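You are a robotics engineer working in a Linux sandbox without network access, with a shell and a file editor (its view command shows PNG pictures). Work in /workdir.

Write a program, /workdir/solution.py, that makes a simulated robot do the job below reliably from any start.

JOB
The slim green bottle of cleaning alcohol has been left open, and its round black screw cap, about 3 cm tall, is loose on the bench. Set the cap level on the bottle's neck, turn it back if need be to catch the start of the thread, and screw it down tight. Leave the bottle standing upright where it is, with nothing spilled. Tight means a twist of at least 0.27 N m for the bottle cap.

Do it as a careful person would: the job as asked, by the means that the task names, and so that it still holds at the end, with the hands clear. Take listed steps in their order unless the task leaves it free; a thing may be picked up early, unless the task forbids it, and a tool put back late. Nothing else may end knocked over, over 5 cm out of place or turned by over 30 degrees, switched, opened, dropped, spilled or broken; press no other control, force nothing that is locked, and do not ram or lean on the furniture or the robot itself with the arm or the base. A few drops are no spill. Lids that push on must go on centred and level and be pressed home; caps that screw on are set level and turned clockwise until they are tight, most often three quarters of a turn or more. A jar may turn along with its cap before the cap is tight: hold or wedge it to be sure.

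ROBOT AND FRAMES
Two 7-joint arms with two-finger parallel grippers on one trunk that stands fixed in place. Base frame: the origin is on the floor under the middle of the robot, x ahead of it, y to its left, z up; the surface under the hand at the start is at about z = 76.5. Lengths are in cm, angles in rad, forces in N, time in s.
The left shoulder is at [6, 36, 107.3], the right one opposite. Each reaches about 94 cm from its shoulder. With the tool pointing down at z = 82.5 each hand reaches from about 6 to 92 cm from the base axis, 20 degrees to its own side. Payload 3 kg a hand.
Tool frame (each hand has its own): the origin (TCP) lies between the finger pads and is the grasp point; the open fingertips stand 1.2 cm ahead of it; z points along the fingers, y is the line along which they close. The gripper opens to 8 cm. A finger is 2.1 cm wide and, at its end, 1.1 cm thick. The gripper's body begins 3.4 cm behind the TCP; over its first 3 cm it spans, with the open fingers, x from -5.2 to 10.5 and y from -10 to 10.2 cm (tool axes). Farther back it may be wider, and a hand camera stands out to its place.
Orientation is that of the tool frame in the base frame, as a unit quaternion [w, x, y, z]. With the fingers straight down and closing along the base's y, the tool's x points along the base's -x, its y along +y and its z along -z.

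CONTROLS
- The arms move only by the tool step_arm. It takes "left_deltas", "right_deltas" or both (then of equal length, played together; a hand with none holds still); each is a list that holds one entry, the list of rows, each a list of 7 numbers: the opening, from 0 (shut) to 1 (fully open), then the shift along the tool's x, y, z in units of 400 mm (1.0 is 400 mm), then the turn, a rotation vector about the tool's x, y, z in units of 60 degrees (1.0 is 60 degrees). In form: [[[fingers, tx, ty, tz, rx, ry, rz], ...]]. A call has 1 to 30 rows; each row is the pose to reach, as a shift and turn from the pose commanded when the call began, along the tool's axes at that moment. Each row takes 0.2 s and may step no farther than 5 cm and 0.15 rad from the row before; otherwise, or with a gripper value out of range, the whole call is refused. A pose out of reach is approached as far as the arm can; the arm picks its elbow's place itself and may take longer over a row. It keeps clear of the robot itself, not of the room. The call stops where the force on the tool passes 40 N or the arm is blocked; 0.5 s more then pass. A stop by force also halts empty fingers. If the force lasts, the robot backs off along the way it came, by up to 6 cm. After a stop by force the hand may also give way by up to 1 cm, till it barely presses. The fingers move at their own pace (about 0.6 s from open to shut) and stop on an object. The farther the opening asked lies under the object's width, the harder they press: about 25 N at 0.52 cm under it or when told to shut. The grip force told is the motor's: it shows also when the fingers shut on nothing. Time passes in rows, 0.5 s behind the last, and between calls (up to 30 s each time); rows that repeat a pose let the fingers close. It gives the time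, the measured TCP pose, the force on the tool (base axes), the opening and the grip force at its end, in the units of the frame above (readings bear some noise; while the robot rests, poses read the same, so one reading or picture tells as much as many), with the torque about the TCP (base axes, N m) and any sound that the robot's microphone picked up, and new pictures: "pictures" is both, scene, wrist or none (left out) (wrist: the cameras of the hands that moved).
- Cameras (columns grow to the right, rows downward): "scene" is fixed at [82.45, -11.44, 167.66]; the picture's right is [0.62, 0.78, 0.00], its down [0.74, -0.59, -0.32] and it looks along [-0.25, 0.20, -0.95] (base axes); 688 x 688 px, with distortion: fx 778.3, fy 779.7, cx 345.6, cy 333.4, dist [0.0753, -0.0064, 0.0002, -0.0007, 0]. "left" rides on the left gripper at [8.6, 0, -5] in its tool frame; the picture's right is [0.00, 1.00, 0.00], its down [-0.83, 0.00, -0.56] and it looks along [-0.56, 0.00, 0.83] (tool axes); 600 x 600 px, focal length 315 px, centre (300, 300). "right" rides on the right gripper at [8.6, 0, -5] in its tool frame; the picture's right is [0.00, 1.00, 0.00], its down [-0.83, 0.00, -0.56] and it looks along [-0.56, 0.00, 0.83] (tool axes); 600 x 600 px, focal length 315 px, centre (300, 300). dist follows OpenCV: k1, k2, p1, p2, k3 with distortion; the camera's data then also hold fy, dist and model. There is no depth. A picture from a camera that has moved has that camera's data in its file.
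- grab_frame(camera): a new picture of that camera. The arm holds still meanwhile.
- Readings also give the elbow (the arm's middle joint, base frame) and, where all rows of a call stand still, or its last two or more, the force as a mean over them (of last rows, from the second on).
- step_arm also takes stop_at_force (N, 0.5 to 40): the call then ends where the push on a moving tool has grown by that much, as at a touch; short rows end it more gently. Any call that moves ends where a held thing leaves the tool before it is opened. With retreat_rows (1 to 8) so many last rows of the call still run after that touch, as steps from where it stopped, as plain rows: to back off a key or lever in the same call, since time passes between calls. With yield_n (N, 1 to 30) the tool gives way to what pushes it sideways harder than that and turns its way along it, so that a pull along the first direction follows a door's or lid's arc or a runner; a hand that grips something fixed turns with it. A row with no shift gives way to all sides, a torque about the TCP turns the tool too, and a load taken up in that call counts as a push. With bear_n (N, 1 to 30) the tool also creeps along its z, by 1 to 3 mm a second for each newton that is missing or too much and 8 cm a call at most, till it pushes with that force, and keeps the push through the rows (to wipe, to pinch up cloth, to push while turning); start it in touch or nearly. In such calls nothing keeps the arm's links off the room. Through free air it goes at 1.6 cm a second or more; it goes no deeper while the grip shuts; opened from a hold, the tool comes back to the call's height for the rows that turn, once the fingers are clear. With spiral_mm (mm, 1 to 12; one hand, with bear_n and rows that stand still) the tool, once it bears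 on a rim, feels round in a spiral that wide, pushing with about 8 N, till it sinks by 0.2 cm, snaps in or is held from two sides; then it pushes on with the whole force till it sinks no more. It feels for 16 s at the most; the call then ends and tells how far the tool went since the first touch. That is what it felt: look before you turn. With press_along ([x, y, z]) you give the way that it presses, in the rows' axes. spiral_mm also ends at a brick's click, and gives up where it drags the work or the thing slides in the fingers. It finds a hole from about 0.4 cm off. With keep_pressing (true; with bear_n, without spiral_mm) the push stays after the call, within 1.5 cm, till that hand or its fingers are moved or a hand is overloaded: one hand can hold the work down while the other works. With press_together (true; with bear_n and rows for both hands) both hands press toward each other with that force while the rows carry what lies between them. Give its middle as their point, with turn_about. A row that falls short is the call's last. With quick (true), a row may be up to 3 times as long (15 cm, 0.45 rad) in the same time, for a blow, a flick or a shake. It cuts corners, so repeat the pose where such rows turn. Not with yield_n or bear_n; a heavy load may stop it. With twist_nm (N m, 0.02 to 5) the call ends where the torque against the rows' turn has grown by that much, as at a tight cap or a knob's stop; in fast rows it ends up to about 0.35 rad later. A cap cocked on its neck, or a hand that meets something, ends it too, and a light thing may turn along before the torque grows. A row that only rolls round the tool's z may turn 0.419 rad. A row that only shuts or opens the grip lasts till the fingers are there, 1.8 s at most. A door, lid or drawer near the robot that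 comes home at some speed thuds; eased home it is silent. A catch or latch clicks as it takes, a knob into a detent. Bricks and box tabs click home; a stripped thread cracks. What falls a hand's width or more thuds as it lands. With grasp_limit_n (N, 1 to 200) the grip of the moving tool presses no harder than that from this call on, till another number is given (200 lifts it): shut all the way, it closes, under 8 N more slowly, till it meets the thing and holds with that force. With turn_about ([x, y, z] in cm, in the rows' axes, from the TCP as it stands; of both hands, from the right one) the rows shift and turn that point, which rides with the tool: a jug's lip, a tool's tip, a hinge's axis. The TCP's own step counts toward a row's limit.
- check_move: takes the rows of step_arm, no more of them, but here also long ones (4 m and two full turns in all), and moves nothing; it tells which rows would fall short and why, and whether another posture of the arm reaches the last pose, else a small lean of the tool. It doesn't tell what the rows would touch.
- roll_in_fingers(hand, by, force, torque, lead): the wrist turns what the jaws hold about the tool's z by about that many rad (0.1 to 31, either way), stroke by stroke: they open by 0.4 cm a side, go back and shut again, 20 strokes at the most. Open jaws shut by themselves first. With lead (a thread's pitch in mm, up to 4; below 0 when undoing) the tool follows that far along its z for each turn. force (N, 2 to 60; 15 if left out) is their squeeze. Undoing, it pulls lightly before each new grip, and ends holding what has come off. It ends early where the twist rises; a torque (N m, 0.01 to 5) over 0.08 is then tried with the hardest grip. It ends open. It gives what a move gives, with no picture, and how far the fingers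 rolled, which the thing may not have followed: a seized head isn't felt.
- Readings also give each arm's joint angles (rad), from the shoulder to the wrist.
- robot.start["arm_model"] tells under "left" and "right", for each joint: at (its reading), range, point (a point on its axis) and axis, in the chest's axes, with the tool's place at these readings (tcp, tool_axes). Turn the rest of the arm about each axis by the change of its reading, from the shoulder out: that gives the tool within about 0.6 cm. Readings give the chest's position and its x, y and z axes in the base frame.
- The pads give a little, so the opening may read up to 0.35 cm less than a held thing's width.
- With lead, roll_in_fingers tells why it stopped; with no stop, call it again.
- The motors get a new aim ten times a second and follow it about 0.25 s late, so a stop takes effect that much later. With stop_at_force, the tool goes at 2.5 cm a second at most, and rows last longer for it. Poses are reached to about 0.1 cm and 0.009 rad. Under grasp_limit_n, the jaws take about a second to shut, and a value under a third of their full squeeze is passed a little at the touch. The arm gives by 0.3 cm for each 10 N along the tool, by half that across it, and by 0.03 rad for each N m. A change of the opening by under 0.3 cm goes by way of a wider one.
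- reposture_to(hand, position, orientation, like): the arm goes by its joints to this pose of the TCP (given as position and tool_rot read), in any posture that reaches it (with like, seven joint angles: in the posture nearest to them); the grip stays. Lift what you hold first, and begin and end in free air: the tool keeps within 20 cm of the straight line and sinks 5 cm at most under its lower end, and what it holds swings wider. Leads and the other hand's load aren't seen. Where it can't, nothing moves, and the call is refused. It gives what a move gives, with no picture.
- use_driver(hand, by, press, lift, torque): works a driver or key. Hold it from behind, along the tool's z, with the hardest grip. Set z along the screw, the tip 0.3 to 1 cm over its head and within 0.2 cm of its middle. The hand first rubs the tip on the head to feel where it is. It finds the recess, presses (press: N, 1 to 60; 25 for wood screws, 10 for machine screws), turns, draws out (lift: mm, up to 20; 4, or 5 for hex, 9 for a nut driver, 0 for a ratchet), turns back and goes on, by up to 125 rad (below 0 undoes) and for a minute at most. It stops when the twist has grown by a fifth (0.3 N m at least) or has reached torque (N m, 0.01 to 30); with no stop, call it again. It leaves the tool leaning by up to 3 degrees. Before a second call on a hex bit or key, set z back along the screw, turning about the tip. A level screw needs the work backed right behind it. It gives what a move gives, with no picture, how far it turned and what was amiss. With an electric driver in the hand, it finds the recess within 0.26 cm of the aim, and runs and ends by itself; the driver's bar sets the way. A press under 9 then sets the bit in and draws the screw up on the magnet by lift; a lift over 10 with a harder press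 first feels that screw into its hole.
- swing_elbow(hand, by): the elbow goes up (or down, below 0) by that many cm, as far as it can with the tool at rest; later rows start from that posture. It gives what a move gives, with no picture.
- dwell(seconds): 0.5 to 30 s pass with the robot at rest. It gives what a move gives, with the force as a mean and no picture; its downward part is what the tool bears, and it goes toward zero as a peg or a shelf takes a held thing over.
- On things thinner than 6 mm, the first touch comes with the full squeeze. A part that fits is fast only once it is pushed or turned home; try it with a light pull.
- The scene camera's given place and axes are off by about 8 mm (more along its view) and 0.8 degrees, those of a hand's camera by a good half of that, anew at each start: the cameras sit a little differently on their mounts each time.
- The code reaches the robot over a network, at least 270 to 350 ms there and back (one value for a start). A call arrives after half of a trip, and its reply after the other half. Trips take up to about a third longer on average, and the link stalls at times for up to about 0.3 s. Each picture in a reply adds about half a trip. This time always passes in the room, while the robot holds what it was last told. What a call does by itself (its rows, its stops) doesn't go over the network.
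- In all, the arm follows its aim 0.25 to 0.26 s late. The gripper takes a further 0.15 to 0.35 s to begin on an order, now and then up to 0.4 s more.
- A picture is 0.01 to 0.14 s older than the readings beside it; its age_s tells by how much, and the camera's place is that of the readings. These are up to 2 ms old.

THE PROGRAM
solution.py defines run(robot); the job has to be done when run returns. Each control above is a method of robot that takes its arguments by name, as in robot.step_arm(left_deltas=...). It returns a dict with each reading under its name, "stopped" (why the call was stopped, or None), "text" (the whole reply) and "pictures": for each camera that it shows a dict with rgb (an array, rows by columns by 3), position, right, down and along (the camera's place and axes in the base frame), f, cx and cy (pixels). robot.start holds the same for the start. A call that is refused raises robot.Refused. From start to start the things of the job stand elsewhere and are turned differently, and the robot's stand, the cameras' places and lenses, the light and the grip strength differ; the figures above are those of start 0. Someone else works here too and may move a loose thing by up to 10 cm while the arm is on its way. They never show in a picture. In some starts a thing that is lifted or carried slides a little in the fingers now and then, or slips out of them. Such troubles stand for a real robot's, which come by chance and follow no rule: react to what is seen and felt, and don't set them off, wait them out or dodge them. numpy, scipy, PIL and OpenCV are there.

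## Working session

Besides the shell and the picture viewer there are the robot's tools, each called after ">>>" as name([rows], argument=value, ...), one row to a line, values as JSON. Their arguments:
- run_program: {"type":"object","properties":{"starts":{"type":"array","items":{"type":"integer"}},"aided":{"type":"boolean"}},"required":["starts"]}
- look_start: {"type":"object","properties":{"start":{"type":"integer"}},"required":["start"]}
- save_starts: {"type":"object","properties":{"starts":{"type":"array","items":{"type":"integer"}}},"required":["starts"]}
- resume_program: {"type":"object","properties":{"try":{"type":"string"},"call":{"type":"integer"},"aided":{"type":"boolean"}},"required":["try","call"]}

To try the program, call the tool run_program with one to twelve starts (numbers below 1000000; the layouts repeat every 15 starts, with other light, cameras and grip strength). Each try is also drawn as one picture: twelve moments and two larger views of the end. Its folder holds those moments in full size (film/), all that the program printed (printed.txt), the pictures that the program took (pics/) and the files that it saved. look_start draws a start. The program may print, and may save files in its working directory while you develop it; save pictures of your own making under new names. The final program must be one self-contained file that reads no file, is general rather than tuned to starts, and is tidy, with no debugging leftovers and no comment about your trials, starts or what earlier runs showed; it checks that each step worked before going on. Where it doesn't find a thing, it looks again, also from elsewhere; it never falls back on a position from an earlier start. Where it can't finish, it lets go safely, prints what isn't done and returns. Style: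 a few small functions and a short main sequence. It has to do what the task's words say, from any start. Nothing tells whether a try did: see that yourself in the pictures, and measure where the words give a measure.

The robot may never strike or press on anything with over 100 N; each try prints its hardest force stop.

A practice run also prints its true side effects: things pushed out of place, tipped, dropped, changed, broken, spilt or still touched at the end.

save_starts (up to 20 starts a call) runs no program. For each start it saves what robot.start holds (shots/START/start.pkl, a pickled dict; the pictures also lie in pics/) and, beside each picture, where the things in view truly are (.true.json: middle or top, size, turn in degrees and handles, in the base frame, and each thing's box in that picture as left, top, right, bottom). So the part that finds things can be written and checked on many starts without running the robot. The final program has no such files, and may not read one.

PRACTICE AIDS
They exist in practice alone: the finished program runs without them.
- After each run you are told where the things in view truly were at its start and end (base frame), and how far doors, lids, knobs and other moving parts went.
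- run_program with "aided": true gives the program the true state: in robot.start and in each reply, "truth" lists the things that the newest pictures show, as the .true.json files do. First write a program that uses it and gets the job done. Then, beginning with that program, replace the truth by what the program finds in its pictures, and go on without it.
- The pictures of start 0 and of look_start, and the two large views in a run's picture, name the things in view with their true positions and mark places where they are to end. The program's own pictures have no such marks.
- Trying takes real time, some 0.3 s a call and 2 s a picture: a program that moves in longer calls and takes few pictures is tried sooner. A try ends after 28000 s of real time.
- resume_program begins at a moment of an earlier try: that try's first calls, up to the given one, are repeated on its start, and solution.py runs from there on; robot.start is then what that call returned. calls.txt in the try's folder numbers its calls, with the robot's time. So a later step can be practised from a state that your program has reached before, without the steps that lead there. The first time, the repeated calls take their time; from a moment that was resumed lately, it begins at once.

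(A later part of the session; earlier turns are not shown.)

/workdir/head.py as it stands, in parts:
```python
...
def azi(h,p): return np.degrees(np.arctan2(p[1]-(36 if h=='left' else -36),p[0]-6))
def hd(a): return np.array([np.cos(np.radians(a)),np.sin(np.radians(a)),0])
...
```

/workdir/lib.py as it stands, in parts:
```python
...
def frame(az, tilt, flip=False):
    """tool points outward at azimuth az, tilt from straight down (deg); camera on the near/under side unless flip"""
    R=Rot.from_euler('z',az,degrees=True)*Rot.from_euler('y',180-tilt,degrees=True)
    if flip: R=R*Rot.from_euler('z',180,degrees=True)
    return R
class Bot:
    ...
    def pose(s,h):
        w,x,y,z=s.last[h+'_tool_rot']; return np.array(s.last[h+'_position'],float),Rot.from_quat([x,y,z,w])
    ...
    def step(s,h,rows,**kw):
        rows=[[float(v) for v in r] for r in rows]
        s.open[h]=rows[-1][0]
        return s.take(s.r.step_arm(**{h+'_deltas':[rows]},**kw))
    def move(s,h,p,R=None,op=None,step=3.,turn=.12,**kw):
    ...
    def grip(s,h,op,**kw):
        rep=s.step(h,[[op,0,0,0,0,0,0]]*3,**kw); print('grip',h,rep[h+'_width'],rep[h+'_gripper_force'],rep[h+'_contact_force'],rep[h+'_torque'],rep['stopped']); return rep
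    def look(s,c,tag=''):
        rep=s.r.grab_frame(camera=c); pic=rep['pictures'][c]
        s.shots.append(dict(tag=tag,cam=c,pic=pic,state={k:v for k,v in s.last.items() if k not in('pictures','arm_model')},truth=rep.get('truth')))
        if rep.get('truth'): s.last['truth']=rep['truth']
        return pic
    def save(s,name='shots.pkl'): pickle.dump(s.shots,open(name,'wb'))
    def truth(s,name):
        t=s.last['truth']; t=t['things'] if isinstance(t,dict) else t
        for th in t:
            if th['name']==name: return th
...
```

>>> run_program(starts=[8,9,10,11], aided=true)

```text
start 8: the program ran to its end; ended at 27 s after 19 calls; force stops 0; side effects: alcohol/cap is still touched; picture: runs/012_start8/film.png
truly, at the start (base frame, cm): alcohol bottle middle [81.8, -2.7, 84.0], turned -164.0 degrees; short stand iron plug middle [58.7, -23.0, 80.1], turned 90.0 degrees; iron strip switch middle [58.6, -17.5, 78.1], turned to -12.0 degrees (shut -12.0, open 12.0); spring stand iron plug middle [58.7, -29.0, 80.1], turned 90.0 degrees; tweezers middle [57.9, 32.2, 75.5], turned 76.0 degrees; tweezer leaf middle [58.2, 30.9, 75.4], turned to -0.0 degrees (shut 0.0, open 4.0); bottle cap middle [67.0, 25.0, 76.5], turned -90.0 degrees; empty bulb housing middle [65.0, 7.8, 76.9], turned 71.0 degrees; desoldering pump middle [70.7, 17.5, 76.3], turned -173.0 degrees; worn green sponge middle [71.8, -11.2, 78.0]; spring stand iron cord middle [72.1, -19.8, 78.0]; pump release button middle [74.6, 17.9, 77.5], slid to -0.0 (shut 0.0, open 0.3); red probe lead middle [60.5, 41.2, 75.3]; red test probe middle [64.4, 39.6, 75.5], turned 97.0 degrees
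truly, at the end (base frame, cm): alcohol bottle middle [81.8, -2.7, 84.0], turned -164.0 degrees; bottle cap middle [81.8, -2.6, 94.1], turned -109.0 degrees; spring stand iron heat wheel middle [94.8, 2.5, 87.8], turned to 162.0 degrees (shut 0.0, open 270.0); teal sponge middle [74.7, -3.6, 78.3]; short stand iron heat wheel middle [87.4, 10.8, 83.3], turned to 162.0 degrees (shut 0.0, open 270.0); spring stand soldering iron middle [99.2, 3.8, 84.7], turned -163.0 degrees; broken charger shell middle [88.0, 0.2, 77.1], turned -70.0 degrees; broken plug shell middle [83.5, -9.3, 77.0], turned -40.0 degrees; short stand soldering iron middle [92.7, 10.3, 81.5], turned 175.0 degrees; spare led board middle [77.0, -15.1, 79.3], turned -93.0 degrees; spare led bulb middle [80.9, -15.3, 78.4], turned -93.0 degrees; worn green sponge middle [71.8, -11.2, 78.0]; scrap circuit board middle [93.4, -6.8, 77.2], turned -145.0 degrees; plastic tub middle [92.8, -19.5, 84.0], turned -90.0 degrees; memory chip middle [82.1, 10.4, 75.1], turned -80.0 degrees; spare iron tip middle [93.2, 10.9, 76.5], turned -95.0 degrees
truly, parts that move: iron strip switch turns from -12 (shut) to 12 (open) degrees: -12 at the start, -12 to -12 on the way, -12 at the end; tweezer leaf turns from 0 (shut) to 4 (open) degrees: -0 at the start, -0 to -0 on the way, -0 at the end; pump release button slides from 0 (shut) to 3 (open) mm: -0 at the start, -0 to -0 on the way, -0 at the end; pump plunger slides from 0 (shut) to 40 (open) mm: 38 at the start, 38 to 38 on the way, 38 at the end; short stand iron heat wheel turns from 0 (shut) to 270 (open) degrees: 162 at the start, 162 to 162 on the way, 162 at the end; multimeter dial turns from 0 (shut) to 345 (open) degrees: 345 at the start, 345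 to 345 on the way, 345 at the end; multimeter power button slides from 0 (shut) to 2 (open) mm: -0 at the start, -0 to -0 on the way, -0 at the end; spring stand iron heat wheel turns from 0 (shut) to 270 (open) degrees: 162 at the start, 162 to 162 on the way, 162 at the end
survey t3.5 w8.02 g0.0  cap ([67.0, 25.0, 76.5], 0) bot [81.8, -2.7, 84.0] 
hi t7.9 w8.02 g0.1  cap ([67.0, 25.0, 76.5], 0) bot [81.8, -2.7, 84.0] 
lo t10.5 w5.62 g0.1  cap ([67.0, 25.0, 76.5], 0) bot [81.8, -2.7, 84.0] 
held t15.5 w2.43 g25.1  cap ([67.0, 25.0, 76.5], 0) bot [81.8, -2.7, 84.0] 
z80 t17.0 w2.43 g25.0  cap ([67.0, 25.1, 79.2], 0) bot [81.8, -2.7, 84.0] 
z85 t18.7 w2.43 g25.0  cap ([66.9, 24.9, 84.2], 0) bot [81.8, -2.7, 84.0] 
z96 t20.9 w2.43 g25.0  cap ([67.0, 25.2, 95.2], 0) bot [81.8, -2.7, 84.0] 
over t24.4 w2.43 g25.0  cap ([81.7, -2.9, 96.3], 0) bot [81.8, -2.7, 84.0] 
over t25.9 w2.43 g25.2  cap ([81.8, -2.6, 94.1], 0) bot [81.8, -2.7, 84.0] 
[81.8  -2.69 95.02][0.218, 0.918, 0.36, 1.243, -0.689, 0.471, -2.587]

start 9: the program ran to its end; ended at 28 s after 19 calls; force stops 0; side effects: alcohol/cap is still touched; picture: runs/012_start9/film.png
truly, at the start (base frame, cm): alcohol bottle middle [81.6, -9.2, 84.0], turned -90.0 degrees; short stand iron plug middle [58.7, -28.0, 80.1], turned 90.0 degrees; spring stand iron plug middle [58.7, -34.0, 80.1], turned 90.0 degrees; iron strip switch middle [58.6, -22.5, 78.1], turned to -12.0 degrees (shut -12.0, open 12.0); spring stand iron cord middle [72.1, -24.8, 78.0]; worn green sponge middle [71.8, -16.2, 78.0]; short stand iron cord middle [73.1, -26.3, 77.1]; flux brush middle [74.1, -28.9, 77.0], turned -85.0 degrees; tweezers middle [57.9, 27.2, 75.5], turned 76.0 degrees; tweezer leaf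 middle [58.2, 25.9, 75.4], turned to -0.0 degrees (shut 0.0, open 4.0); spare led board middle [77.0, -20.1, 79.3], turned -93.0 degrees; red probe lead middle [60.5, 36.2, 75.3]; driver chip middle [58.3, 38.0, 75.1], turned -50.0 degrees; spare bulb diffuser middle [79.5, -28.0, 78.3], turned -90.0 degrees; teal sponge middle [74.7, -8.6, 78.3]; red test probe middle [64.4, 34.6, 75.5], turned 97.0 degrees
truly, at the end (base frame, cm): alcohol bottle middle [81.6, -9.2, 84.0], turned -90.0 degrees; bottle cap middle [81.6, -9.3, 94.4], turned -108.0 degrees; spring stand iron heat wheel middle [94.8, -2.5, 87.8], turned to 162.0 degrees (shut 0.0, open 270.0); teal sponge middle [74.7, -8.6, 78.3]; broken plug shell middle [83.5, -14.3, 77.0], turned -40.0 degrees; broken charger shell middle [88.0, -4.8, 77.1], turned -70.0 degrees; spare led board middle [77.0, -20.1, 79.3], turned -93.0 degrees; spring stand soldering iron middle [99.2, -1.2, 84.7], turned -163.0 degrees; spare led bulb middle [80.9, -20.3, 78.4], turned -93.0 degrees; short stand iron heat wheel middle [87.4, 5.8, 83.3], turned to 162.0 degrees (shut 0.0, open 270.0); worn green sponge middle [71.8, -16.2, 78.0]; short stand soldering iron middle [92.7, 5.3, 81.5], turned 175.0 degrees; scrap circuit board middle [93.4, -11.8, 77.2], turned -145.0 degrees; plastic tub middle [92.8, -24.5, 84.0], turned -90.0 degrees; memory chip middle [82.1, 5.4, 75.1], turned -80.0 degrees; spring stand iron cord middle [72.1, -24.8, 78.0]
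truly, parts that move: iron strip switch turns from -12 (shut) to 12 (open) degrees: -12 at the start, -12 to -12 on the way, -12 at the end; tweezer leaf turns from 0 (shut) to 4 (open) degrees: -0 at the start, -0 to -0 on the way, -0 at the end; pump release button slides from 0 (shut) to 3 (open) mm: -0 at the start, -0 to -0 on the way, -0 at the end; pump plunger slides from 0 (shut) to 40 (open) mm: 38 at the start, 38 to 38 on the way, 38 at the end; multimeter dial turns from 0 (shut) to 345 (open) degrees: 345 at the start, 345 to 345 on the way, 345 at the end; spring stand iron heat wheel turns from 0 (shut) to 270 (open) degrees: 162 at the start, 162 to 162 on the way, 162 at the end; short stand iron heat wheel turns from 0 (shut) to 270 (open) degrees: 162 at the start, 162 to 162 on the way, 162 at the end
survey t3.7 w8.02 g0.0  cap ([67.0, 20.0, 76.5], 0) bot [81.6, -9.2, 84.0] 
hi t8.1 w8.02 g0.1  cap ([67.0, 20.0, 76.5], 0) bot [81.6, -9.2, 84.0] 
lo t10.7 w5.61 g0.1  cap ([67.0, 20.0, 76.5], 0) bot [81.6, -9.2, 84.0] 
held t16.1 w2.4 g42.0  cap ([67.0, 20.0, 76.5], 0) bot [81.6, -9.2, 84.0] 
z80 t17.8 w2.4 g42.4  cap ([66.8, 19.9, 79.1], 0) bot [81.6, -9.2, 84.0] 
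z85 t19.7 w2.4 g42.4  cap ([67.2, 20.0, 84.2], 0) bot [81.6, -9.2, 84.0] 
z96 t22.0 w2.43 g42.1  cap ([66.9, 20.5, 95.1], 0) bot [81.6, -9.2, 84.0] 
over t25.8 w2.43 g41.7  cap ([81.7, -9.5, 96.5], 0) bot [81.6, -9.2, 84.0] 
over t27.4 w2.43 g41.7  cap ([81.6, -9.3, 94.4], 0) bot [81.6, -9.2, 84.0] 
[81.6  -9.32 95.21][0.326, 1.054, 0.38, 0.993, -0.653, 0.578, -2.667]

start 10: the program ran to its end; ended at 27 s after 19 calls; force stops 0; side effects: alcohol/cap is still touched; picture: runs/012_start10/film.png
truly, at the start (base frame, cm): alcohol bottle middle [76.2, -6.4, 84.0], turned 71.0 degrees; tweezers middle [52.9, 27.2, 75.5], turned 76.0 degrees; tweezer leaf middle [53.2, 25.9, 75.4], turned to -0.0 degrees (shut 0.0, open 4.0); bottle cap middle [62.0, 20.0, 76.5], turned -90.0 degrees; desoldering pump middle [65.7, 12.5, 76.3], turned -173.0 degrees; short stand iron plug middle [53.7, -28.0, 80.1], turned 90.0 degrees; red test probe middle [59.4, 34.6, 75.5], turned 97.0 degrees; red probe lead middle [55.5, 36.2, 75.3]; bridge rectifier middle [66.2, 26.0, 75.2], turned -98.0 degrees; pump release button middle [69.6, 12.9, 77.5], slid to -0.0 (shut 0.0, open 0.3); empty bulb housing middle [60.0, 2.8, 76.9], turned 71.0 degrees; thread seal tape spool middle [66.1, 32.0, 76.3], turned -90.0 degrees; driver chip middle [53.3, 38.0, 75.1], turned -50.0 degrees; spring stand iron plug middle [53.7, -34.0, 80.1], turned 90.0 degrees; iron strip switch middle [53.6, -22.5, 78.1], turned to -12.0 degrees (shut -12.0, open 12.0); pump plunger middle [71.3, 13.1, 76.6], slid to 3.8 (shut 0.0, open 4.0)
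truly, at the end (base frame, cm): alcohol bottle middle [76.2, -6.4, 84.0], turned 71.0 degrees; bottle cap middle [76.3, -6.4, 94.2], turned -101.0 degrees; spring stand iron heat wheel middle [89.8, -2.5, 87.8], turned to 162.0 degrees (shut 0.0, open 270.0); short stand iron heat wheel middle [82.4, 5.8, 83.3], turned to 162.0 degrees (shut 0.0, open 270.0); teal sponge middle [69.7, -8.6, 78.3]; spring stand soldering iron middle [94.2, -1.2, 84.7], turned -163.0 degrees; broken charger shell middle [83.0, -4.8, 77.1], turned -70.0 degrees; broken plug shell middle [78.5, -14.3, 77.0], turned -40.0 degrees; short stand soldering iron middle [87.7, 5.3, 81.5], turned 175.0 degrees; spare led board middle [72.0, -20.1, 79.3], turned -93.0 degrees; spare led bulb middle [75.9, -20.3, 78.4], turned -93.0 degrees; worn green sponge middle [66.8, -16.2, 78.0]; scrap circuit board middle [88.4, -11.8, 77.2], turned -145.0 degrees; memory chip middle [77.1, 5.4, 75.1], turned -80.0 degrees; plastic tub middle [87.8, -24.5, 84.0], turned -90.0 degrees; spare iron tip middle [88.2, 5.9, 76.5], turned -95.0 degrees
truly, parts that move: tweezer leaf turns from 0 (shut) to 4 (open) degrees: -0 at the start, -0 to -0 on the way, -0 at the end; pump release button slides from 0 (shut) to 3 (open) mm: -0 at the start, -0 to -0 on the way, -0 at the end; iron strip switch turns from -12 (shut) to 12 (open) degrees: -12 at the start, -12 to -12 on the way, -12 at the end; pump plunger slides from 0 (shut) to 40 (open) mm: 38 at the start, 38 to 38 on the way, 38 at the end; multimeter dial turns from 0 (shut) to 345 (open) degrees: 345 at the start, 345 to 345 on the way, 345 at the end; short stand iron heat wheel turns from 0 (shut) to 270 (open) degrees: 162 at the start, 162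 to 162 on the way, 162 at the end; multimeter power button slides from 0 (shut) to 2 (open) mm: -0 at the start, -0 to -0 on the way, -0 at the end; spring stand iron heat wheel turns from 0 (shut) to 270 (open) degrees: 162 at the start, 162 to 162 on the way, 162 at the end
survey t3.5 w8.0 g0.0  cap ([62.0, 20.0, 76.5], 0) bot [76.2, -6.4, 84.0] 
hi t7.9 w8.0 g0.0  cap ([62.0, 20.0, 76.5], 0) bot [76.2, -6.4, 84.0] 
lo t10.3 w5.62 g0.1  cap ([62.0, 20.0, 76.5], 0) bot [76.2, -6.4, 84.0] 
held t15.6 w2.39 g34.8  cap ([62.0, 20.0, 76.5], 0) bot [76.2, -6.4, 84.0] 
z80 t17.3 w2.46 g33.7  cap ([62.1, 20.0, 79.2], 0) bot [76.2, -6.4, 84.0] 
z85 t19.2 w2.37 g35.3  cap ([62.1, 19.9, 84.3], 1) bot [76.2, -6.4, 84.0] 
z96 t21.4 w2.37 g35.1  cap ([62.0, 20.1, 95.3], 0) bot [76.2, -6.4, 84.0] 
over t24.9 w2.37 g34.4  cap ([76.3, -6.5, 96.3], 1) bot [76.2, -6.4, 84.0] 
over t26.7 w2.37 g35.1  cap ([76.3, -6.4, 94.2], 1) bot [76.2, -6.4, 84.0] 
[76.28 -6.37 94.98][0.309, 0.794, 0.279, 1.438, -0.651, 0.372, -2.553]

start 11: the program ran to its end; ended at 28 s after 19 calls; force stops 0; side effects: alcohol/cap is still touched; picture: runs/012_start11/film.png
truly, at the start (base frame, cm): alcohol bottle middle [76.6, -4.2, 84.0], turned -90.0 degrees; short stand iron plug middle [53.7, -23.0, 80.1], turned 90.0 degrees; iron strip switch middle [53.6, -17.5, 78.1], turned to -12.0 degrees (shut -12.0, open 12.0); spring stand iron plug middle [53.7, -29.0, 80.1], turned 90.0 degrees; worn green sponge middle [66.8, -11.2, 78.0]; spring stand iron cord middle [67.1, -19.8, 78.0]; spare led board middle [72.0, -15.1, 79.3], turned -93.0 degrees; short stand iron cord middle [68.1, -21.3, 77.1]; flux brush middle [69.1, -23.9, 77.0], turned -85.0 degrees; teal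 sponge middle [69.7, -3.6, 78.3]; spare led bulb middle [75.9, -15.3, 78.4], turned -93.0 degrees; spare bulb diffuser middle [74.5, -23.0, 78.3], turned -90.0 degrees; broken plug shell middle [78.5, -9.3, 77.0], turned -40.0 degrees; empty bulb housing middle [60.0, 7.8, 76.9], turned 71.0 degrees; plastic tub middle [87.8, -19.5, 84.0], turned -90.0 degrees; tweezers middle [52.9, 32.2, 75.5], turned 76.0 degrees
truly, at the end (base frame, cm): alcohol bottle middle [76.6, -4.2, 84.0], turned -90.0 degrees; bottle cap middle [76.7, -4.3, 94.7], turned -111.0 degrees; spring stand iron heat wheel middle [89.8, 2.5, 87.8], turned to 162.0 degrees (shut 0.0, open 270.0); teal sponge middle [69.7, -3.6, 78.3]; broken plug shell middle [78.5, -9.3, 77.0], turned -40.0 degrees; broken charger shell middle [83.0, 0.2, 77.1], turned -70.0 degrees; spare led board middle [72.0, -15.1, 79.3], turned -93.0 degrees; spring stand soldering iron middle [94.2, 3.8, 84.7], turned -163.0 degrees; spare led bulb middle [75.9, -15.3, 78.4], turned -93.0 degrees; short stand iron heat wheel middle [82.4, 10.8, 83.3], turned to 162.0 degrees (shut 0.0, open 270.0); worn green sponge middle [66.8, -11.2, 78.0]; short stand soldering iron middle [87.7, 10.3, 81.5], turned 175.0 degrees; scrap circuit board middle [88.4, -6.8, 77.2], turned -145.0 degrees; plastic tub middle [87.8, -19.5, 84.0], turned -90.0 degrees; memory chip middle [77.1, 10.4, 75.1], turned -80.0 degrees; spring stand iron cord middle [67.1, -19.8, 78.0]
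truly, parts that move: iron strip switch turns from -12 (shut) to 12 (open) degrees: -12 at the start, -12 to -12 on the way, -12 at the end; pump release button slides from 0 (shut) to 3 (open) mm: -0 at the start, -0 to -0 on the way, -0 at the end; pump plunger slides from 0 (shut) to 40 (open) mm: 38 at the start, 38 to 38 on the way, 38 at the end; tweezer leaf turns from 0 (shut) to 4 (open) degrees: -0 at the start, -0 to -0 on the way, -0 at the end; short stand iron heat wheel turns from 0 (shut) to 270 (open) degrees: 162 at the start, 162 to 162 on the way, 162 at the end; multimeter dial turns from 0 (shut) to 345 (open) degrees: 345 at the start, 345 to 345 on the way, 345 at the end; spring stand iron heat wheel turns from 0 (shut) to 270 (open) degrees: 162 at the start, 162 to 162 on the way, 162 at the end
survey t3.7 w8.02 g0.1  cap ([62.0, 25.0, 76.5], 0) bot [76.6, -4.2, 84.0] 
hi t8.1 w8.02 g0.0  cap ([62.0, 25.0, 76.5], 0) bot [76.6, -4.2, 84.0] 
lo t10.5 w5.6 g0.1  cap ([62.0, 25.0, 76.5], 0) bot [76.6, -4.2, 84.0] 
held t16.0 w2.45 g22.8  cap ([62.0, 25.0, 76.6], 0) bot [76.6, -4.2, 84.0] 
z80 t17.8 w2.45 g22.3  cap ([62.1, 25.0, 79.8], 0) bot [76.6, -4.2, 84.0] 
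z85 t19.8 w2.45 g23.1  cap ([62.1, 25.2, 84.4], 0) bot [76.6, -4.2, 84.0] 
z96 t22.1 w2.45 g22.9  cap ([62.2, 25.0, 95.6], 0) bot [76.6, -4.2, 84.0] 
over t25.7 w2.45 g22.6  cap ([76.8, -4.3, 96.6], 0) bot [76.6, -4.2, 84.0] 
over t27.4 w2.45 g22.9  cap ([76.8, -4.3, 94.7], 0) bot [76.6, -4.2, 84.0] 
[76.65 -4.31 95.15][0.26, 0.773, 0.302, 1.477, -0.679, 0.365, -2.536]
```

```bash
cd /workdir; cat head.py > solution.py; cat >> solution.py <<'EOF'
def nudge(b,h,d,op=None,**kw):
    R=b.pose(h)[1]; op=b.open[h] if op is None else op
    return b.step(h,[[op,*(R.inv().apply(d)/40),0,0,0]]*3,**kw)
def tr(b,tag,cam='right'):
    b.look(cam,tag); c=b.truth('bottle cap'); o=b.truth('alcohol bottle')
    print('   ',tag,'call t',b.last['t'],'cap',c and (c['centre'],c['yaw'],c['tilt']),'bot',o and (o['centre'],o['yaw'],o['tilt']))
def run(robot):
    b=Bot(robot)
    bot=np.array(b.truth('alcohol bottle')['centre'])
    b.move('left',[60,20,100],frame(-90,0)); b.look('left','survey')
    cap=np.array(b.truth('bottle cap')['centre'])
    b.move('right',[55,-20,106],frame(20,30)); b.look('right','survey')
    for a,d,z in ((-10,16,100),(-10,16,89),(20,16,89),(50,17,89)):
        p=bot-d*hd(a); p[2]=z
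        if z==100: b.move('left',[55,32,104])
        b.move('right',p,frame(a,45)); b.look('right','neck')
    a=azi('left',cap)+10
    b.move('left',[cap[0],cap[1],95],frame(a,35,True)); b.look('left','cap')
    b.move('left',[cap[0],cap[1],82],frame(a,35,True),op=.7); b.look('left','cap')
    cap=np.array(b.truth('bottle cap')['centre'])
    b.move('left',[cap[0],cap[1],77.3],frame(a,35,True),step=1,stop_at_force=5); b.look('left','cap')
    b.grip('left',0); b.look('left','held'); off=b.pose('left')[0]-cap
    b.move('left',[cap[0],cap[1],96])
    a=azi('left',bot)+8
    b.move('left',[bot[0],bot[1],97],frame(a,35,True))
    b.move('left',[bot[0],bot[1],94.4],frame(a,35,True)); b.look('left','hover'); tr(b,'hover')
    p=bot-17*hd(20); p[2]=89
    b.move('right',p,frame(20,45)); tr(b,'hover')
    p=bot-17*hd(50); p[2]=89
    b.move('right',p,frame(50,45)); tr(b,'hover')
    for k in range(12):
        d=bot-b.pose('left')[0]; d[2]=-.25 if k else 0
        rep=nudge(b,'left',d); print(k,b.pose('left')[0],rep['left_mean force'],rep['left_torque'])
        if rep['left_mean force'][2]>3: break
    tr(b,'on')
    b.grip('left',.6); tr(b,'released')
    p,R=b.pose('left')
    b.move('left',p+[0,0,6],R); tr(b,'clear')
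    b.move('right',[55,-36,104],frame(0,20))
    aH=azi('left',bot)+28
    p=bot-12*hd(aH); p[2]=100
    b.move('left',p,frame(aH,50,True))
    b.move('left',p,frame(aH,90,True)); b.look('left','H')
    b.save()
EOF
```

```text
(no output)
```

>>> run_program(starts=[8,4], aided=true)

```text
start 8: the program ran to its end; ended at 63 s after 44 calls; force stops 0; side effects: none; picture: runs/013_start8/film.png
truly, at the start (base frame, cm): alcohol bottle middle [81.8, -2.7, 84.0], turned -164.0 degrees; short stand iron plug middle [58.7, -23.0, 80.1], turned 90.0 degrees; iron strip switch middle [58.6, -17.5, 78.1], turned to -12.0 degrees (shut -12.0, open 12.0); spring stand iron plug middle [58.7, -29.0, 80.1], turned 90.0 degrees; tweezers middle [57.9, 32.2, 75.5], turned 76.0 degrees; tweezer leaf middle [58.2, 30.9, 75.4], turned to -0.0 degrees (shut 0.0, open 4.0); bottle cap middle [67.0, 25.0, 76.5], turned -90.0 degrees; empty bulb housing middle [65.0, 7.8, 76.9], turned 71.0 degrees; desoldering pump middle [70.7, 17.5, 76.3], turned -173.0 degrees; worn green sponge middle [71.8, -11.2, 78.0]; spring stand iron cord middle [72.1, -19.8, 78.0]; pump release button middle [74.6, 17.9, 77.5], slid to -0.0 (shut 0.0, open 0.3); red probe lead middle [60.5, 41.2, 75.3]; red test probe middle [64.4, 39.6, 75.5], turned 97.0 degrees
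truly, at the end (base frame, cm): alcohol bottle middle [81.8, -2.7, 84.0], turned -164.0 degrees; bottle cap middle [81.3, -2.7, 92.6], turned -128.0 degrees; spring stand iron plug middle [58.7, -29.0, 80.1], turned 90.0 degrees; short stand iron plug middle [58.7, -23.0, 80.1], turned 90.0 degrees; teal sponge middle [74.7, -3.6, 78.3]; iron strip switch middle [58.6, -17.5, 78.1], turned to -12.0 degrees (shut -12.0, open 12.0); worn green sponge middle [71.8, -11.2, 78.0]; spring stand iron cord middle [72.1, -19.8, 78.0]; short stand iron cord middle [73.1, -21.3, 77.1]; flux brush middle [74.1, -23.9, 77.0], turned -85.0 degrees; spare led board middle [77.0, -15.1, 79.3], turned -93.0 degrees; empty bulb housing middle [65.0, 7.8, 76.9], turned 71.0 degrees; spare bulb diffuser middle [79.5, -23.0, 78.3], turned -90.0 degrees; spare led bulb middle [80.9, -15.3, 78.4], turned -93.0 degrees; broken plug shell middle [83.5, -9.3, 77.0], turned -40.0 degrees; short stand iron heat wheel middle [87.4, 10.8, 83.3], turned to 162.0 degrees (shut 0.0, open 270.0)
truly, parts that move: iron strip switch turns from -12 (shut) to 12 (open) degrees: -12 at the start, -12 to -12 on the way, -12 at the end; tweezer leaf turns from 0 (shut) to 4 (open) degrees: -0 at the start, -0 to -0 on the way, -0 at the end; pump release button slides from 0 (shut) to 3 (open) mm: -0 at the start, -0 to -0 on the way, -0 at the end; pump plunger slides from 0 (shut) to 40 (open) mm: 38 at the start, 38 to 38 on the way, 38 at the end; short stand iron heat wheel turns from 0 (shut) to 270 (open) degrees: 162 at the start, 162 to 162 on the way, 162 at the end; multimeter dial turns from 0 (shut) to 345 (open) degrees: 345 at the start, 345 to 345 on the way, 345 at the end; spring stand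 iron heat wheel turns from 0 (shut) to 270 (open) degrees: 162 at the start, 162 to 162 on the way, 162 at the end
18]
move left to [81.8 -2.7 94.4] err [-0.04 -0.01 -0.07] rot 0.009 F [0.1, 0.2, 0.3] T [0.04, 0.03, 0.0] w 2.42 stop None J [0.239, 0.92, 0.325, 1.246, -0.667, 0.454, -2.597]
    hover call t 37.4 cap ([81.7, -2.7, 93.6], -128.0, 0) bot ([81.8, -2.7, 84.0], -164.0, 0)
move right to [65.83 -8.51 89.  ] err [ 0.3  -0.45  0.08] rot 0.035 F [-1.0, -0.1, -0.4] T [0.03, 0.03, -0.01] w 7.99 stop None J [-0.374, 0.674, 0.742, 1.96, -2.168, 0.255, 1.785]
   NOTE ['right hand out of reach, approached as far as the arm can: row 5 (row 5: the arm would meet the other arm; short by 0.6 cm and 0.035 rad)']
    hover call t 41.0 cap ([81.7, -2.7, 93.6], -128.0, 0) bot ([81.8, -2.7, 84.0], -164.0, 0)
move right to [ 70.87 -15.72  89.  ] err [ 0.05 -0.01 -0.03] rot 0.006 F [0.2, 0.9, -0.4] T [-0.01, -0.02, 0.01] w 7.99 stop None J [-0.19, 0.826, 0.318, 1.539, -2.197, -0.452, 1.443]
    hover call t 43.2 cap ([81.7, -2.7, 93.6], -128.0, 0) bot ([81.8, -2.7, 84.0], -164.0, 0)
0 [81.84 -2.62 94.28] [-0.32, 0.0, 0.07] [-0.01, 0.02, 0.0]
1 [81.8  -2.77 94.03] [-0.28, 0.01, -0.14] [-0.02, 0.01, 0.0]
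2 [81.89 -2.7  93.83] [-0.2, 0.12, -0.03] [0.02, 0.0, -0.01]
3 [81.75 -2.72 93.7 ] [0.04, -0.04, 2.44] [-0.06, -0.04, -0.01]
4 [81.75 -2.75 93.69] [-0.42, 0.45, 5.66] [-0.01, -0.02, 0.01]
    on call t 50.9 cap ([81.7, -2.7, 93.0], -128.0, 0) bot ([81.8, -2.7, 84.0], -164.0, 0)
grip left 4.82 0.0 [-0.3, 0.2, 0.2] [-0.06, -0.02, -0.02] None
    released call t 53.6 cap ([81.3, -2.7, 92.6], -128.0, 19) bot ([81.8, -2.7, 84.0], -164.0, 0)
move left to [81.74 -2.75 99.69] err [ 0.1   0.17 -0.44] rot 0.009 F [-0.4, -0.5, -0.3] T [0.0, -0.01, 0.0] w 4.82 stop None J [0.216, 0.855, 0.37, 1.243, -0.63, 0.531, -2.635]
    clear call t 55.6 cap ([81.3, -2.7, 92.6], -128.0, 19) bot ([81.8, -2.7, 84.0], -164.0, 0)
move right to [ 55 -36 104] err [ 6.29  8.12 -6.06] rot 0.395 F [0.1, -0.5, 0.1] T [-0.04, 0.0, 0.04] w 7.99 stop None J [0.51, 0.344, -0.62, 1.962, -2.265, -0.567, 2.089]
   NOTE ['right hand out of reach, approached as far as the arm can: row 7 (row 7: joint 6, 7 at its end (1 is at the shoulder); short by 3.0 cm and 0.105 rad)']
move left to [ 69.8  -2.9 100. ] err [-0.04 -0.03  0.05] rot 0.005 F [-0.3, 0.1, 0.0] T [0.0, 0.02, 0.02] w 4.82 stop None J [0.684, 0.485, -0.148, 1.763, -1.257, 0.394, -1.473]
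move left to [ 69.8  -2.9 100. ] err [-0.03  0.03 -0.01] rot 0.008 F [-0.8, 0.0, 0.7] T [-0.01, -0.03, -0.02] w 4.82 stop None J [0.991, 0.571, -0.36, 1.843, -2.215, 0.909, -0.433]

start 4: the program ran to its end; ended at 61 s after 43 calls; force stops 2, the hardest at 45 N; side effects: none; picture: runs/013_start4/film.png
truly, at the start (base frame, cm): alcohol bottle middle [71.3, -12.7, 84.0], turned -72.0 degrees; short stand iron plug middle [48.7, -33.0, 80.1], turned 90.0 degrees; spring stand iron cord middle [62.1, -29.8, 78.0]; worn green sponge middle [61.8, -21.2, 78.0]; iron strip switch middle [48.6, -27.5, 78.1], turned to -12.0 degrees (shut -12.0, open 12.0); spare led board middle [67.0, -25.1, 79.3], turned -93.0 degrees; spring stand iron plug middle [48.7, -39.0, 80.1], turned 90.0 degrees; short stand iron cord middle [63.1, -31.3, 77.1]; bottle cap middle [57.0, 15.0, 76.5], turned -90.0 degrees; flux brush middle [64.1, -33.9, 77.0], turned -85.0 degrees; spare led bulb middle [70.9, -25.3, 78.4], turned -93.0 degrees; spare bulb diffuser middle [69.5, -33.0, 78.3], turned -90.0 degrees; teal sponge middle [64.7, -13.6, 78.3]; thread seal tape spool middle [61.1, 27.0, 76.3], turned -90.0 degrees; bridge rectifier middle [61.2, 21.0, 75.2], turned -98.0 degrees; tweezer leaf middle [48.2, 20.9, 75.4], turned to -0.0 degrees (shut 0.0, open 4.0)
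truly, at the end (base frame, cm): alcohol bottle middle [71.3, -12.7, 84.0], turned -72.0 degrees; bottle cap middle [71.8, -13.2, 92.6], turned -108.0 degrees; spring stand iron cord middle [62.1, -29.8, 78.0]; worn green sponge middle [61.8, -21.2, 78.0]; spare led board middle [67.0, -25.1, 79.3], turned -93.0 degrees; short stand iron cord middle [63.1, -31.3, 77.1]; flux brush middle [64.1, -33.9, 77.0], turned -85.0 degrees; spare bulb diffuser middle [69.5, -33.0, 78.3], turned -90.0 degrees; spare led bulb middle [70.9, -25.3, 78.4], turned -93.0 degrees; teal sponge middle [64.7, -13.6, 78.3]; short stand iron heat wheel middle [77.4, 0.8, 83.3], turned to 162.0 degrees (shut 0.0, open 270.0); empty bulb housing middle [55.0, -2.2, 76.9], turned 71.0 degrees; broken plug shell middle [73.5, -19.3, 77.0], turned -40.0 degrees; spring stand iron heat wheel middle [84.8, -7.5, 87.8], turned to 162.0 degrees (shut 0.0, open 270.0); short stand soldering iron middle [82.7, 0.3, 81.5], turned 175.0 degrees; broken charger shell middle [78.0, -9.8, 77.1], turned -70.0 degrees
truly, parts that move: iron strip switch turns from -12 (shut) to 12 (open) degrees: -12 at the start, -12 to -12 on the way, -12 at the end; tweezer leaf turns from 0 (shut) to 4 (open) degrees: -0 at the start, -0 to -0 on the way, -0 at the end; pump release button slides from 0 (shut) to 3 (open) mm: -0 at the start, -0 to -0 on the way, -0 at the end; pump plunger slides from 0 (shut) to 40 (open) mm: 38 at the start, 38 to 38 on the way, 38 at the end; multimeter dial turns from 0 (shut) to 345 (open) degrees: 345 at the start, 345 to 345 on the way, 345 at the end; multimeter power button slides from 0 (shut) to 2 (open) mm: -0 at the start, -0 to -0 on the way, -0 at the end; short stand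 iron heat wheel turns from 0 (shut) to 270 (open) degrees: 162 at the start, 162 to 162 on the way, 162 at the end; spring stand iron heat wheel turns from 0 (shut) to 270 (open) degrees: 162 at the start, 162 to 162 on the way, 162 at the end
ched as far as the arm can: row 1 (row 1: joint 3, 6 at its end (1 is at the shoulder); short by 1.2 cm and 0.017 rad)']
    hover call t 41.2 cap ([71.4, -12.8, 93.5], -107.0, 0) bot ([71.3, -12.7, 84.0], -72.0, 0)
move right to [ 60.37 -25.72  89.  ] err [-3.56  6.92  0.34] rot 0.475 F [0.4, -1.0, 0.0] T [0.01, -0.05, 0.02] w 8.01 stop None J [-2.634, -0.335, 2.875, 2.62, -0.293, -0.574, 0.201]
   NOTE ['right hand out of reach, approached as far as the arm can: row 1 (row 1: joint 3, 6 at its end (1 is at the shoulder); short by 0.9 cm and 0.052 rad)']
    hover call t 42.8 cap ([71.4, -12.8, 93.5], -107.0, 0) bot ([71.3, -12.7, 84.0], -72.0, 0)
0 [ 71.32 -12.65  94.42] [0.13, -0.07, -0.23] [0.0, 0.0, -0.03]
1 [ 71.25 -12.58  94.1 ] [-0.17, 0.07, 0.1] [0.05, 0.0, 0.04]
2 [ 71.23 -12.75  93.9 ] [0.22, 0.25, 0.93] [0.05, -0.04, 0.0]
3 [ 71.33 -12.78  93.93] [-0.87, 0.34, 5.56] [0.02, 0.04, 0.01]
    on call t 49.0 cap ([71.5, -12.9, 93.0], -107.0, 0) bot ([71.3, -12.7, 84.0], -72.0, 0)
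grip left 4.81 0.0 [-1.2, 0.7, 0.2] [-0.02, -0.03, 0.01] None
    released call t 51.7 cap ([71.8, -13.2, 92.6], -108.0, 25) bot ([71.3, -12.7, 84.0], -72.0, 0)
move left to [ 71.32 -12.77  99.92] err [ 0.02  0.13 -0.16] rot 0.000 F [-0.2, 0.2, -0.6] T [-0.01, 0.02, -0.04] w 4.81 stop None J [0.291, 0.733, 0.436, 1.456, -0.712, 0.468, -2.557]
    clear call t 53.7 cap ([71.8, -13.2, 92.6], -108.0, 25) bot ([71.3, -12.7, 84.0], -72.0, 0)
move right to [ 55 -36 104] err [ 1.12 10.78 -9.18] rot 0.352 F [-0.1, 0.3, -0.9] T [0.04, -0.01, -0.01] w 8.01 stop None J [-2.843, -0.058, 2.869, 2.613, -0.883, -0.188, 0.709]
   NOTE ['right hand out of reach, approached as far as the arm can: row 4 (row 4: joint 1, 3 at its end (1 is at the shoulder); short by 3.0 cm and 0.07 rad)']
move left to [ 59.44 -10.88 100.  ] err [3.24 0.98 0.61] rot 0.139 F [7.6, -0.1, 3.1] T [0.03, 0.55, -0.02] w 4.81 stop stopped in row 5 (right hand): the force on the tool passed its limit at 45 N (the readings are from after the stop) (hand on the other arm); the commanded pose is now the measured one J [0.646, 0.424, 0.037, 1.831, -1.148, 0.403, -1.545]
move left to [ 59.44 -10.88 100.  ] err [2.26 1.28 1.41] rot 0.308 F [-0.2, -1.4, -1.4] T [0.06, -0.08, 0.07] w 4.81 stop stopped in row 7 (left hand): the force on the tool passed its limit at 45 N (the readings are from after the stop) (hand on the other arm); the commanded pose is now the measured one J [0.85, 0.391, -0.108, 1.916, -2.143, 0.634, -0.56]
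```

```bash
cd /workdir; head -14 runs/013_start4/printed.txt | cut -c1-230; cat head.py > solution.py; cat >> solution.py <<'EOF'
def run(robot):
    b=Bot(robot); h='left'
    b.move(h,[70,5,100],frame(-90,0)); b.move(h,[74,0,100],frame(-20,35,True))
    p0,R0=b.pose(h); cmd=p0.copy()
    def nud(d,n,ramp=False,**kw):
        nonlocal cmd
        t=b.last['t']; d=np.array(d,float); e=R0.inv().apply(d)/40
        b.step(h,[[1,*(e*((k+1)/n if ramp else 1)),0,0,0] for k in range(n)],**kw); cmd=cmd+d
        p,R=b.pose(h); print(d,n,'ramp' if ramp else '',kw or '','err',(p-cmd).round(2),((R*R0.inv()).as_rotvec()*1000).round(0),round(b.last['t']-t,1))
    for n in (1,2,3,5):
        for d in ([0,0,-.25],[0,0,.25],[.05,0,0],[0,.1,0],[-.05,-.1,-.25],[0,0,.25]): nud(d,n)
    for d in ([0,0,-.5],[0,0,.5],[0,0,-1],[0,0,1],[0,0,-2],[0,0,2]): nud(d,2)
    for d in ([0,0,-2],[0,0,2]): nud(d,10,True)
    for d in ([0,0,-.25],[0,0,.25],[0,0,-2],[0,0,2]): nud(d,4,True,stop_at_force=3)
    for d in ([0,0,0],[0,0,0]): nud(d,3)
EOF
```

```text
move left to [ 60  20 100] err [-0.07  0.   -0.02] rot 0.005 F [0.0, -0.2, 0.4] T [0.03, -0.02, -0.01] w 8.0 stop None J [0.197, 0.124, 0.093, 2.103, -0.017, 0.918, -1.272]
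move right to [ 55 -20 106] err [-0.06 -0.08  0.04] rot 0.001 F [0.9, -0.5, 0.2] T [0.01, 0.02, 0.01] w 8.01 stop None J [0.232, -0.258, 0.091, 2.585, 0.119, 0.291, -0.126]
move left to [ 55  32 104] err [ 0.17  0.07 -0.17] rot 0.007 F [0.5, 0.7, -0.2] T [0.02, 0.04, 0.0] w 8.0 stop None J [0.089, -0.126, -0.01, 2.304, -0.002, 0.962, -1.491]
move right to [ 55.54  -9.92 100.  ] err [ 0.14  0.21 -0.1 ] rot 0.005 F [0.4, -0.5, 0.4] T [-0.01, 0.02, 0.0] w 8.01 stop None J [-1.103, -0.293, 1.566, 2.41, -1.073, 0.23, 1.728]
move right to [55.54 -9.92 89.  ] err [-0.06 -0.13  0.01] rot 0.006 F [-0.6, -0.3, 0.0] T [0.01, 0.04, -0.01] w 8.01 stop None J [-1.395, -0.766, 1.873, 2.452, -0.698, -0.169, 1.689]
move right to [ 56.26 -18.17  89.  ] err [0.1  0.13 0.18] rot 0.026 F [0.2, -0.4, -0.7] T [0.02, -0.01, 0.0] w 8.01 stop None J [-2.548, -0.344, 2.857, 2.634, -0.141, -0.592, 0.168]
move right to [ 60.37 -25.72  89.  ] err [-4.01  7.69  0.17] rot 0.530 F [0.0, -0.4, 0.2] T [-0.01, 0.0, -0.01] w 8.01 stop None J [-2.548, -0.344, 2.855, 2.634, -0.143, -0.592, 0.169]
   NOTE ['right hand out of reach, approached as far as the arm can: row 1 (row 1: joint 3, 6 at its end (1 is at the shoulder); short by 1.7 cm and 0.122 rad)']
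move left to [57. 15. 95.] err [-0.03 -0.03  0.15] rot 0.006 F [0.8, 0.5, -1.0] T [0.02, -0.01, -0.01] w 8.0 stop None J [0.204, 0.124, 0.035, 2.405, -1.335, 0.012, -1.791]
move left to [57. 15. 82.] err [ 0.12  0.04 -0.05] rot 0.005 F [-0.2, 0.7, 0.1] T [-0.01, 0.02, 0.02] w 5.58 stop None J [0.065, 0.478, 0.23, 2.168, -2.328, 0.161, -0.826]
move left to [57.  15.  77.3] err [-0.22  0.06  0.13] rot 0.007 F [-0.6, 0.1, -0.2] T [0.03, 0.0, -0.03] w 5.58 stop None J [0.026, 0.59, 0.284, 2.14, -2.436, 0.248, -0.737]
grip left 2.38 29.7 [-0.2, -1.0, -0.7] [-0.01, 0.0, 0.0] None
move left to [57. 15. 96.] err [ 0.27 -0.15  0.01] rot 0.004 F [0.4, 0.2, -0.1] T [0.0, 0.03, -0.01] w 2.38 stop None J [0.19, 0.103, 0.061, 2.417, -1.237, 0.033, -1.874]
move left to [ 71.3 -12.7  97. ] err [ 0.04 -0.11 -0.09] rot 0.005 F [-0.4, 0.0, 0.8] T [0.03, -0.01, 0.03] w 2.38 stop None J [0.323, 0.771, 0.393, 1.452, -0.74, 0.426, -2.513]
```

>>> run_program(starts=[8], aided=true)

```text
start 8: the program ran to its end; ended at 64 s after 40 calls; force stops 0; side effects: none; picture: runs/014_start8/film.png
truly, at the start (base frame, cm): alcohol bottle middle [81.8, -2.7, 84.0], turned -164.0 degrees; short stand iron plug middle [58.7, -23.0, 80.1], turned 90.0 degrees; iron strip switch middle [58.6, -17.5, 78.1], turned to -12.0 degrees (shut -12.0, open 12.0); spring stand iron plug middle [58.7, -29.0, 80.1], turned 90.0 degrees; tweezers middle [57.9, 32.2, 75.5], turned 76.0 degrees; tweezer leaf middle [58.2, 30.9, 75.4], turned to -0.0 degrees (shut 0.0, open 4.0); bottle cap middle [67.0, 25.0, 76.5], turned -90.0 degrees; empty bulb housing middle [65.0, 7.8, 76.9], turned 71.0 degrees; desoldering pump middle [70.7, 17.5, 76.3], turned -173.0 degrees; worn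 green sponge middle [71.8, -11.2, 78.0]; spring stand iron cord middle [72.1, -19.8, 78.0]; pump release button middle [74.6, 17.9, 77.5], slid to -0.0 (shut 0.0, open 0.3); red probe lead middle [60.5, 41.2, 75.3]; red test probe middle [64.4, 39.6, 75.5], turned 97.0 degrees
truly, at the end (base frame, cm): alcohol bottle middle [81.8, -2.7, 84.0], turned -164.0 degrees; teal sponge middle [74.7, -3.6, 78.3]; short stand iron heat wheel middle [87.4, 10.8, 83.3], turned to 162.0 degrees (shut 0.0, open 270.0); spring stand iron heat wheel middle [94.8, 2.5, 87.8], turned to 162.0 degrees (shut 0.0, open 270.0); worn green sponge middle [71.8, -11.2, 78.0]; empty bulb housing middle [65.0, 7.8, 76.9], turned 71.0 degrees; spare led board middle [77.0, -15.1, 79.3], turned -93.0 degrees; broken plug shell middle [83.5, -9.3, 77.0], turned -40.0 degrees; short stand soldering iron middle [92.7, 10.3, 81.5], turned 175.0 degrees; broken charger shell middle [88.0, 0.2, 77.1], turned -70.0 degrees; spare led bulb middle [80.9, -15.3, 78.4], turned -93.0 degrees; spring stand soldering iron middle [99.2, 3.8, 84.7], turned -163.0 degrees; memory chip middle [82.1, 10.4, 75.1], turned -80.0 degrees; pump release button middle [74.6, 17.9, 77.5], slid to -0.0 (shut 0.0, open 0.3); pump plunger middle [76.3, 18.1, 76.6], slid to 3.8 (shut 0.0, open 4.0); desoldering pump middle [70.7, 17.5, 76.3], turned -173.0 degrees
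truly, parts that move: iron strip switch turns from -12 (shut) to 12 (open) degrees: -12 at the start, -12 to -12 on the way, -12 at the end; tweezer leaf turns from 0 (shut) to 4 (open) degrees: -0 at the start, -0 to -0 on the way, -0 at the end; pump release button slides from 0 (shut) to 3 (open) mm: -0 at the start, -0 to -0 on the way, -0 at the end; short stand iron heat wheel turns from 0 (shut) to 270 (open) degrees: 162 at the start, 162 to 162 on the way, 162 at the end; pump plunger slides from 0 (shut) to 40 (open) mm: 38 at the start, 38 to 38 on the way, 38 at the end; spring stand iron heat wheel turns from 0 (shut) to 270 (open) degrees: 162 at the start, 162 to 162 on the way, 162 at the end
e J [-0.302, 0.822, 0.986, 1.627, -1.265, 0.639, -2.257]
[ 0.    0.   -0.25] 1   err [-0.04  0.01  0.04] [-1.  0.  2.] 1.0
[0.   0.   0.25] 1   err [-0.01  0.02 -0.03] [ 1. -0.  2.] 1.0
[0.05 0.   0.  ] 1   err [-0.07  0.01 -0.03] [ 1. -0.  2.] 1.0
[0.  0.1 0. ] 1   err [-0.01 -0.01  0.  ] [ 1. -0.  2.] 1.1
[-0.05 -0.1  -0.25] 1   err [-0.01  0.    0.01] [-1.  0.  2.] 1.0
[0.   0.   0.25] 1   err [-0.01  0.03 -0.07] [ 1. -0.  2.] 1.0
[ 0.    0.   -0.25] 2   err [-0.01  0.01 -0.02] [-1.  0.  2.] 1.2
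[0.   0.   0.25] 2   err [-0.02  0.02 -0.06] [ 1. -0.  2.] 1.3
[0.05 0.   0.  ] 2   err [-0.07  0.01 -0.07] [ 1. -0.  2.] 1.2
[0.  0.1 0. ] 2   err [ 0.   -0.01 -0.08] [-1.  0.  2.] 1.3
[-0.05 -0.1  -0.25] 2   err [-0.02  0.   -0.03] [-1.  0.  2.] 1.2
[0.   0.   0.25] 2   err [-0.01 -0.02 -0.02] [ 1. -0.  2.] 1.2
[ 0.    0.   -0.25] 3   err [-0.02 -0.01 -0.01] [ 1. -0.  2.] 1.4
[0.   0.   0.25] 3   err [-0.02  0.   -0.03] [ 1. -0.  2.] 1.4
[0.05 0.   0.  ] 3   err [ 0.   -0.06 -0.06] [ 1. -0.  2.] 1.4
[0.  0.1 0. ] 3   err [-0.02 -0.03 -0.04] [ 1. -0.  2.] 1.5
[-0.05 -0.1  -0.25] 3   err [-0.03  0.    0.01] [ 1. -0.  2.] 1.4
[0.   0.   0.25] 3   err [ 0.04 -0.01  0.05] [ 1. -0.  2.] 1.5
[ 0.    0.   -0.25] 5   err [0.05 0.01 0.06] [ 1. -0.  2.] 1.8
[0.   0.   0.25] 5   err [ 0.05 -0.01  0.05] [ 1. -0.  2.] 1.8
[0.05 0.   0.  ] 5   err [ 0.   -0.01  0.05] [ 1. -0.  2.] 1.9
[0.  0.1 0. ] 5   err [ 0.05 -0.02  0.03] [ 1. -0.  2.] 1.8
[-0.05 -0.1  -0.25] 5   err [0.03 0.   0.04] [ 1. -0.  2.] 1.8
[0.   0.   0.25] 5   err [0.05 0.   0.  ] [ 1. -0.  2.] 1.8
[ 0.   0.  -0.5] 2   err [ 0.02 -0.01  0.09] [-1.  0.  2.] 1.3
[0.  0.  0.5] 2   err [ 0.02  0.   -0.01] [ 1. -0.  2.] 1.2
[ 0.  0. -1.] 2   err [0.04 0.   0.08] [ 1. -0.  2.] 1.2
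[0. 0. 1.] 2   err [0.01 0.03 0.01] [-1.  0.  2.] 1.2
[ 0.  0. -2.] 2   err [0.02 0.01 0.04] [ 1. -0.  2.] 1.3
[0. 0. 2.] 2   err [ 0.03 -0.02  0.  ] [-1.  0.  2.] 1.2
[ 0.  0. -2.] 10 ramp  err [0.04 0.01 0.02] [-1.  0.  2.] 2.9
[0. 0. 2.] 10 ramp  err [ 0.03  0.02 -0.06] [ 1. -0.  2.] 2.8
[ 0.    0.   -0.25] 4 ramp {'stop_at_force': 3} err [ 0.01 -0.02 -0.03] [-1.  0.  2.] 1.6
[0.   0.   0.25] 4 ramp {'stop_at_force': 3} err [ 0.01 -0.03 -0.06] [ 1. -0.  2.] 1.6
[ 0.  0. -2.] 4 ramp {'stop_at_force': 3} err [-0.03  0.01  0.03] [-1.  0.  2.] 1.6
[0. 0. 2.] 4 ramp {'stop_at_force': 3} err [ 0.   -0.02 -0.02] [ 1. -0.  2.] 1.6
[0. 0. 0.] 3   err [-0.01 -0.03 -0.02] [ 1. -0.  2.] 1.5
[0. 0. 0.] 3   err [ 0.   -0.03 -0.02] [ 1. -0.  2.] 1.4
```

```bash
cd /workdir; sed -n 24,36p runs/013_start8/calls.txt; cat head.py > solution.py; cat >> solution.py <<'EOF'
def run(robot):
    b=Bot(robot); h='left'; b.open[h]=0
    p0,R0=b.pose(h); cmd=p0.copy()
    def to(p,n=2,**kw):
        nonlocal cmd
        e=R0.inv().apply(p-cmd)/40; cmd=np.array(p,float)
        return b.step(h,[[0,*e,0,0,0]]*n,**kw)
    c=np.array([81.87,-2.7])
    for dx,dy in [(x,0) for x in np.arange(-.2,.25,.05)]+[(0,y) for y in np.arange(-.2,.25,.05)]:
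        to(np.r_[c+[dx,dy],94.1]); a=b.pose(h)[0]
        rep=to(np.r_[c+[dx,dy],93.55],3); q=b.pose(h)[0]
        print(round(dx,2),round(dy,2),a,q,rep['left_mean force'],rep['left_torque'],'IN' if rep['left_mean force'][2]<1.5 else '')
        to(np.r_[c+[dx,dy],94.1])
    b.look('right'); print(b.truth('bottle cap'),b.truth('alcohol bottle'))
EOF
```

```text
24 37.4 s step_arm
25 37.8 s grab_frame
26 38.2 s grab_frame
27 41.0 s step_arm
28 41.3 s grab_frame
29 43.2 s step_arm
30 43.6 s grab_frame
31 45.2 s step_arm
32 46.6 s step_arm
33 48.0 s step_arm
34 49.5 s step_arm
35 50.9 s step_arm
36 51.2 s grab_frame
```

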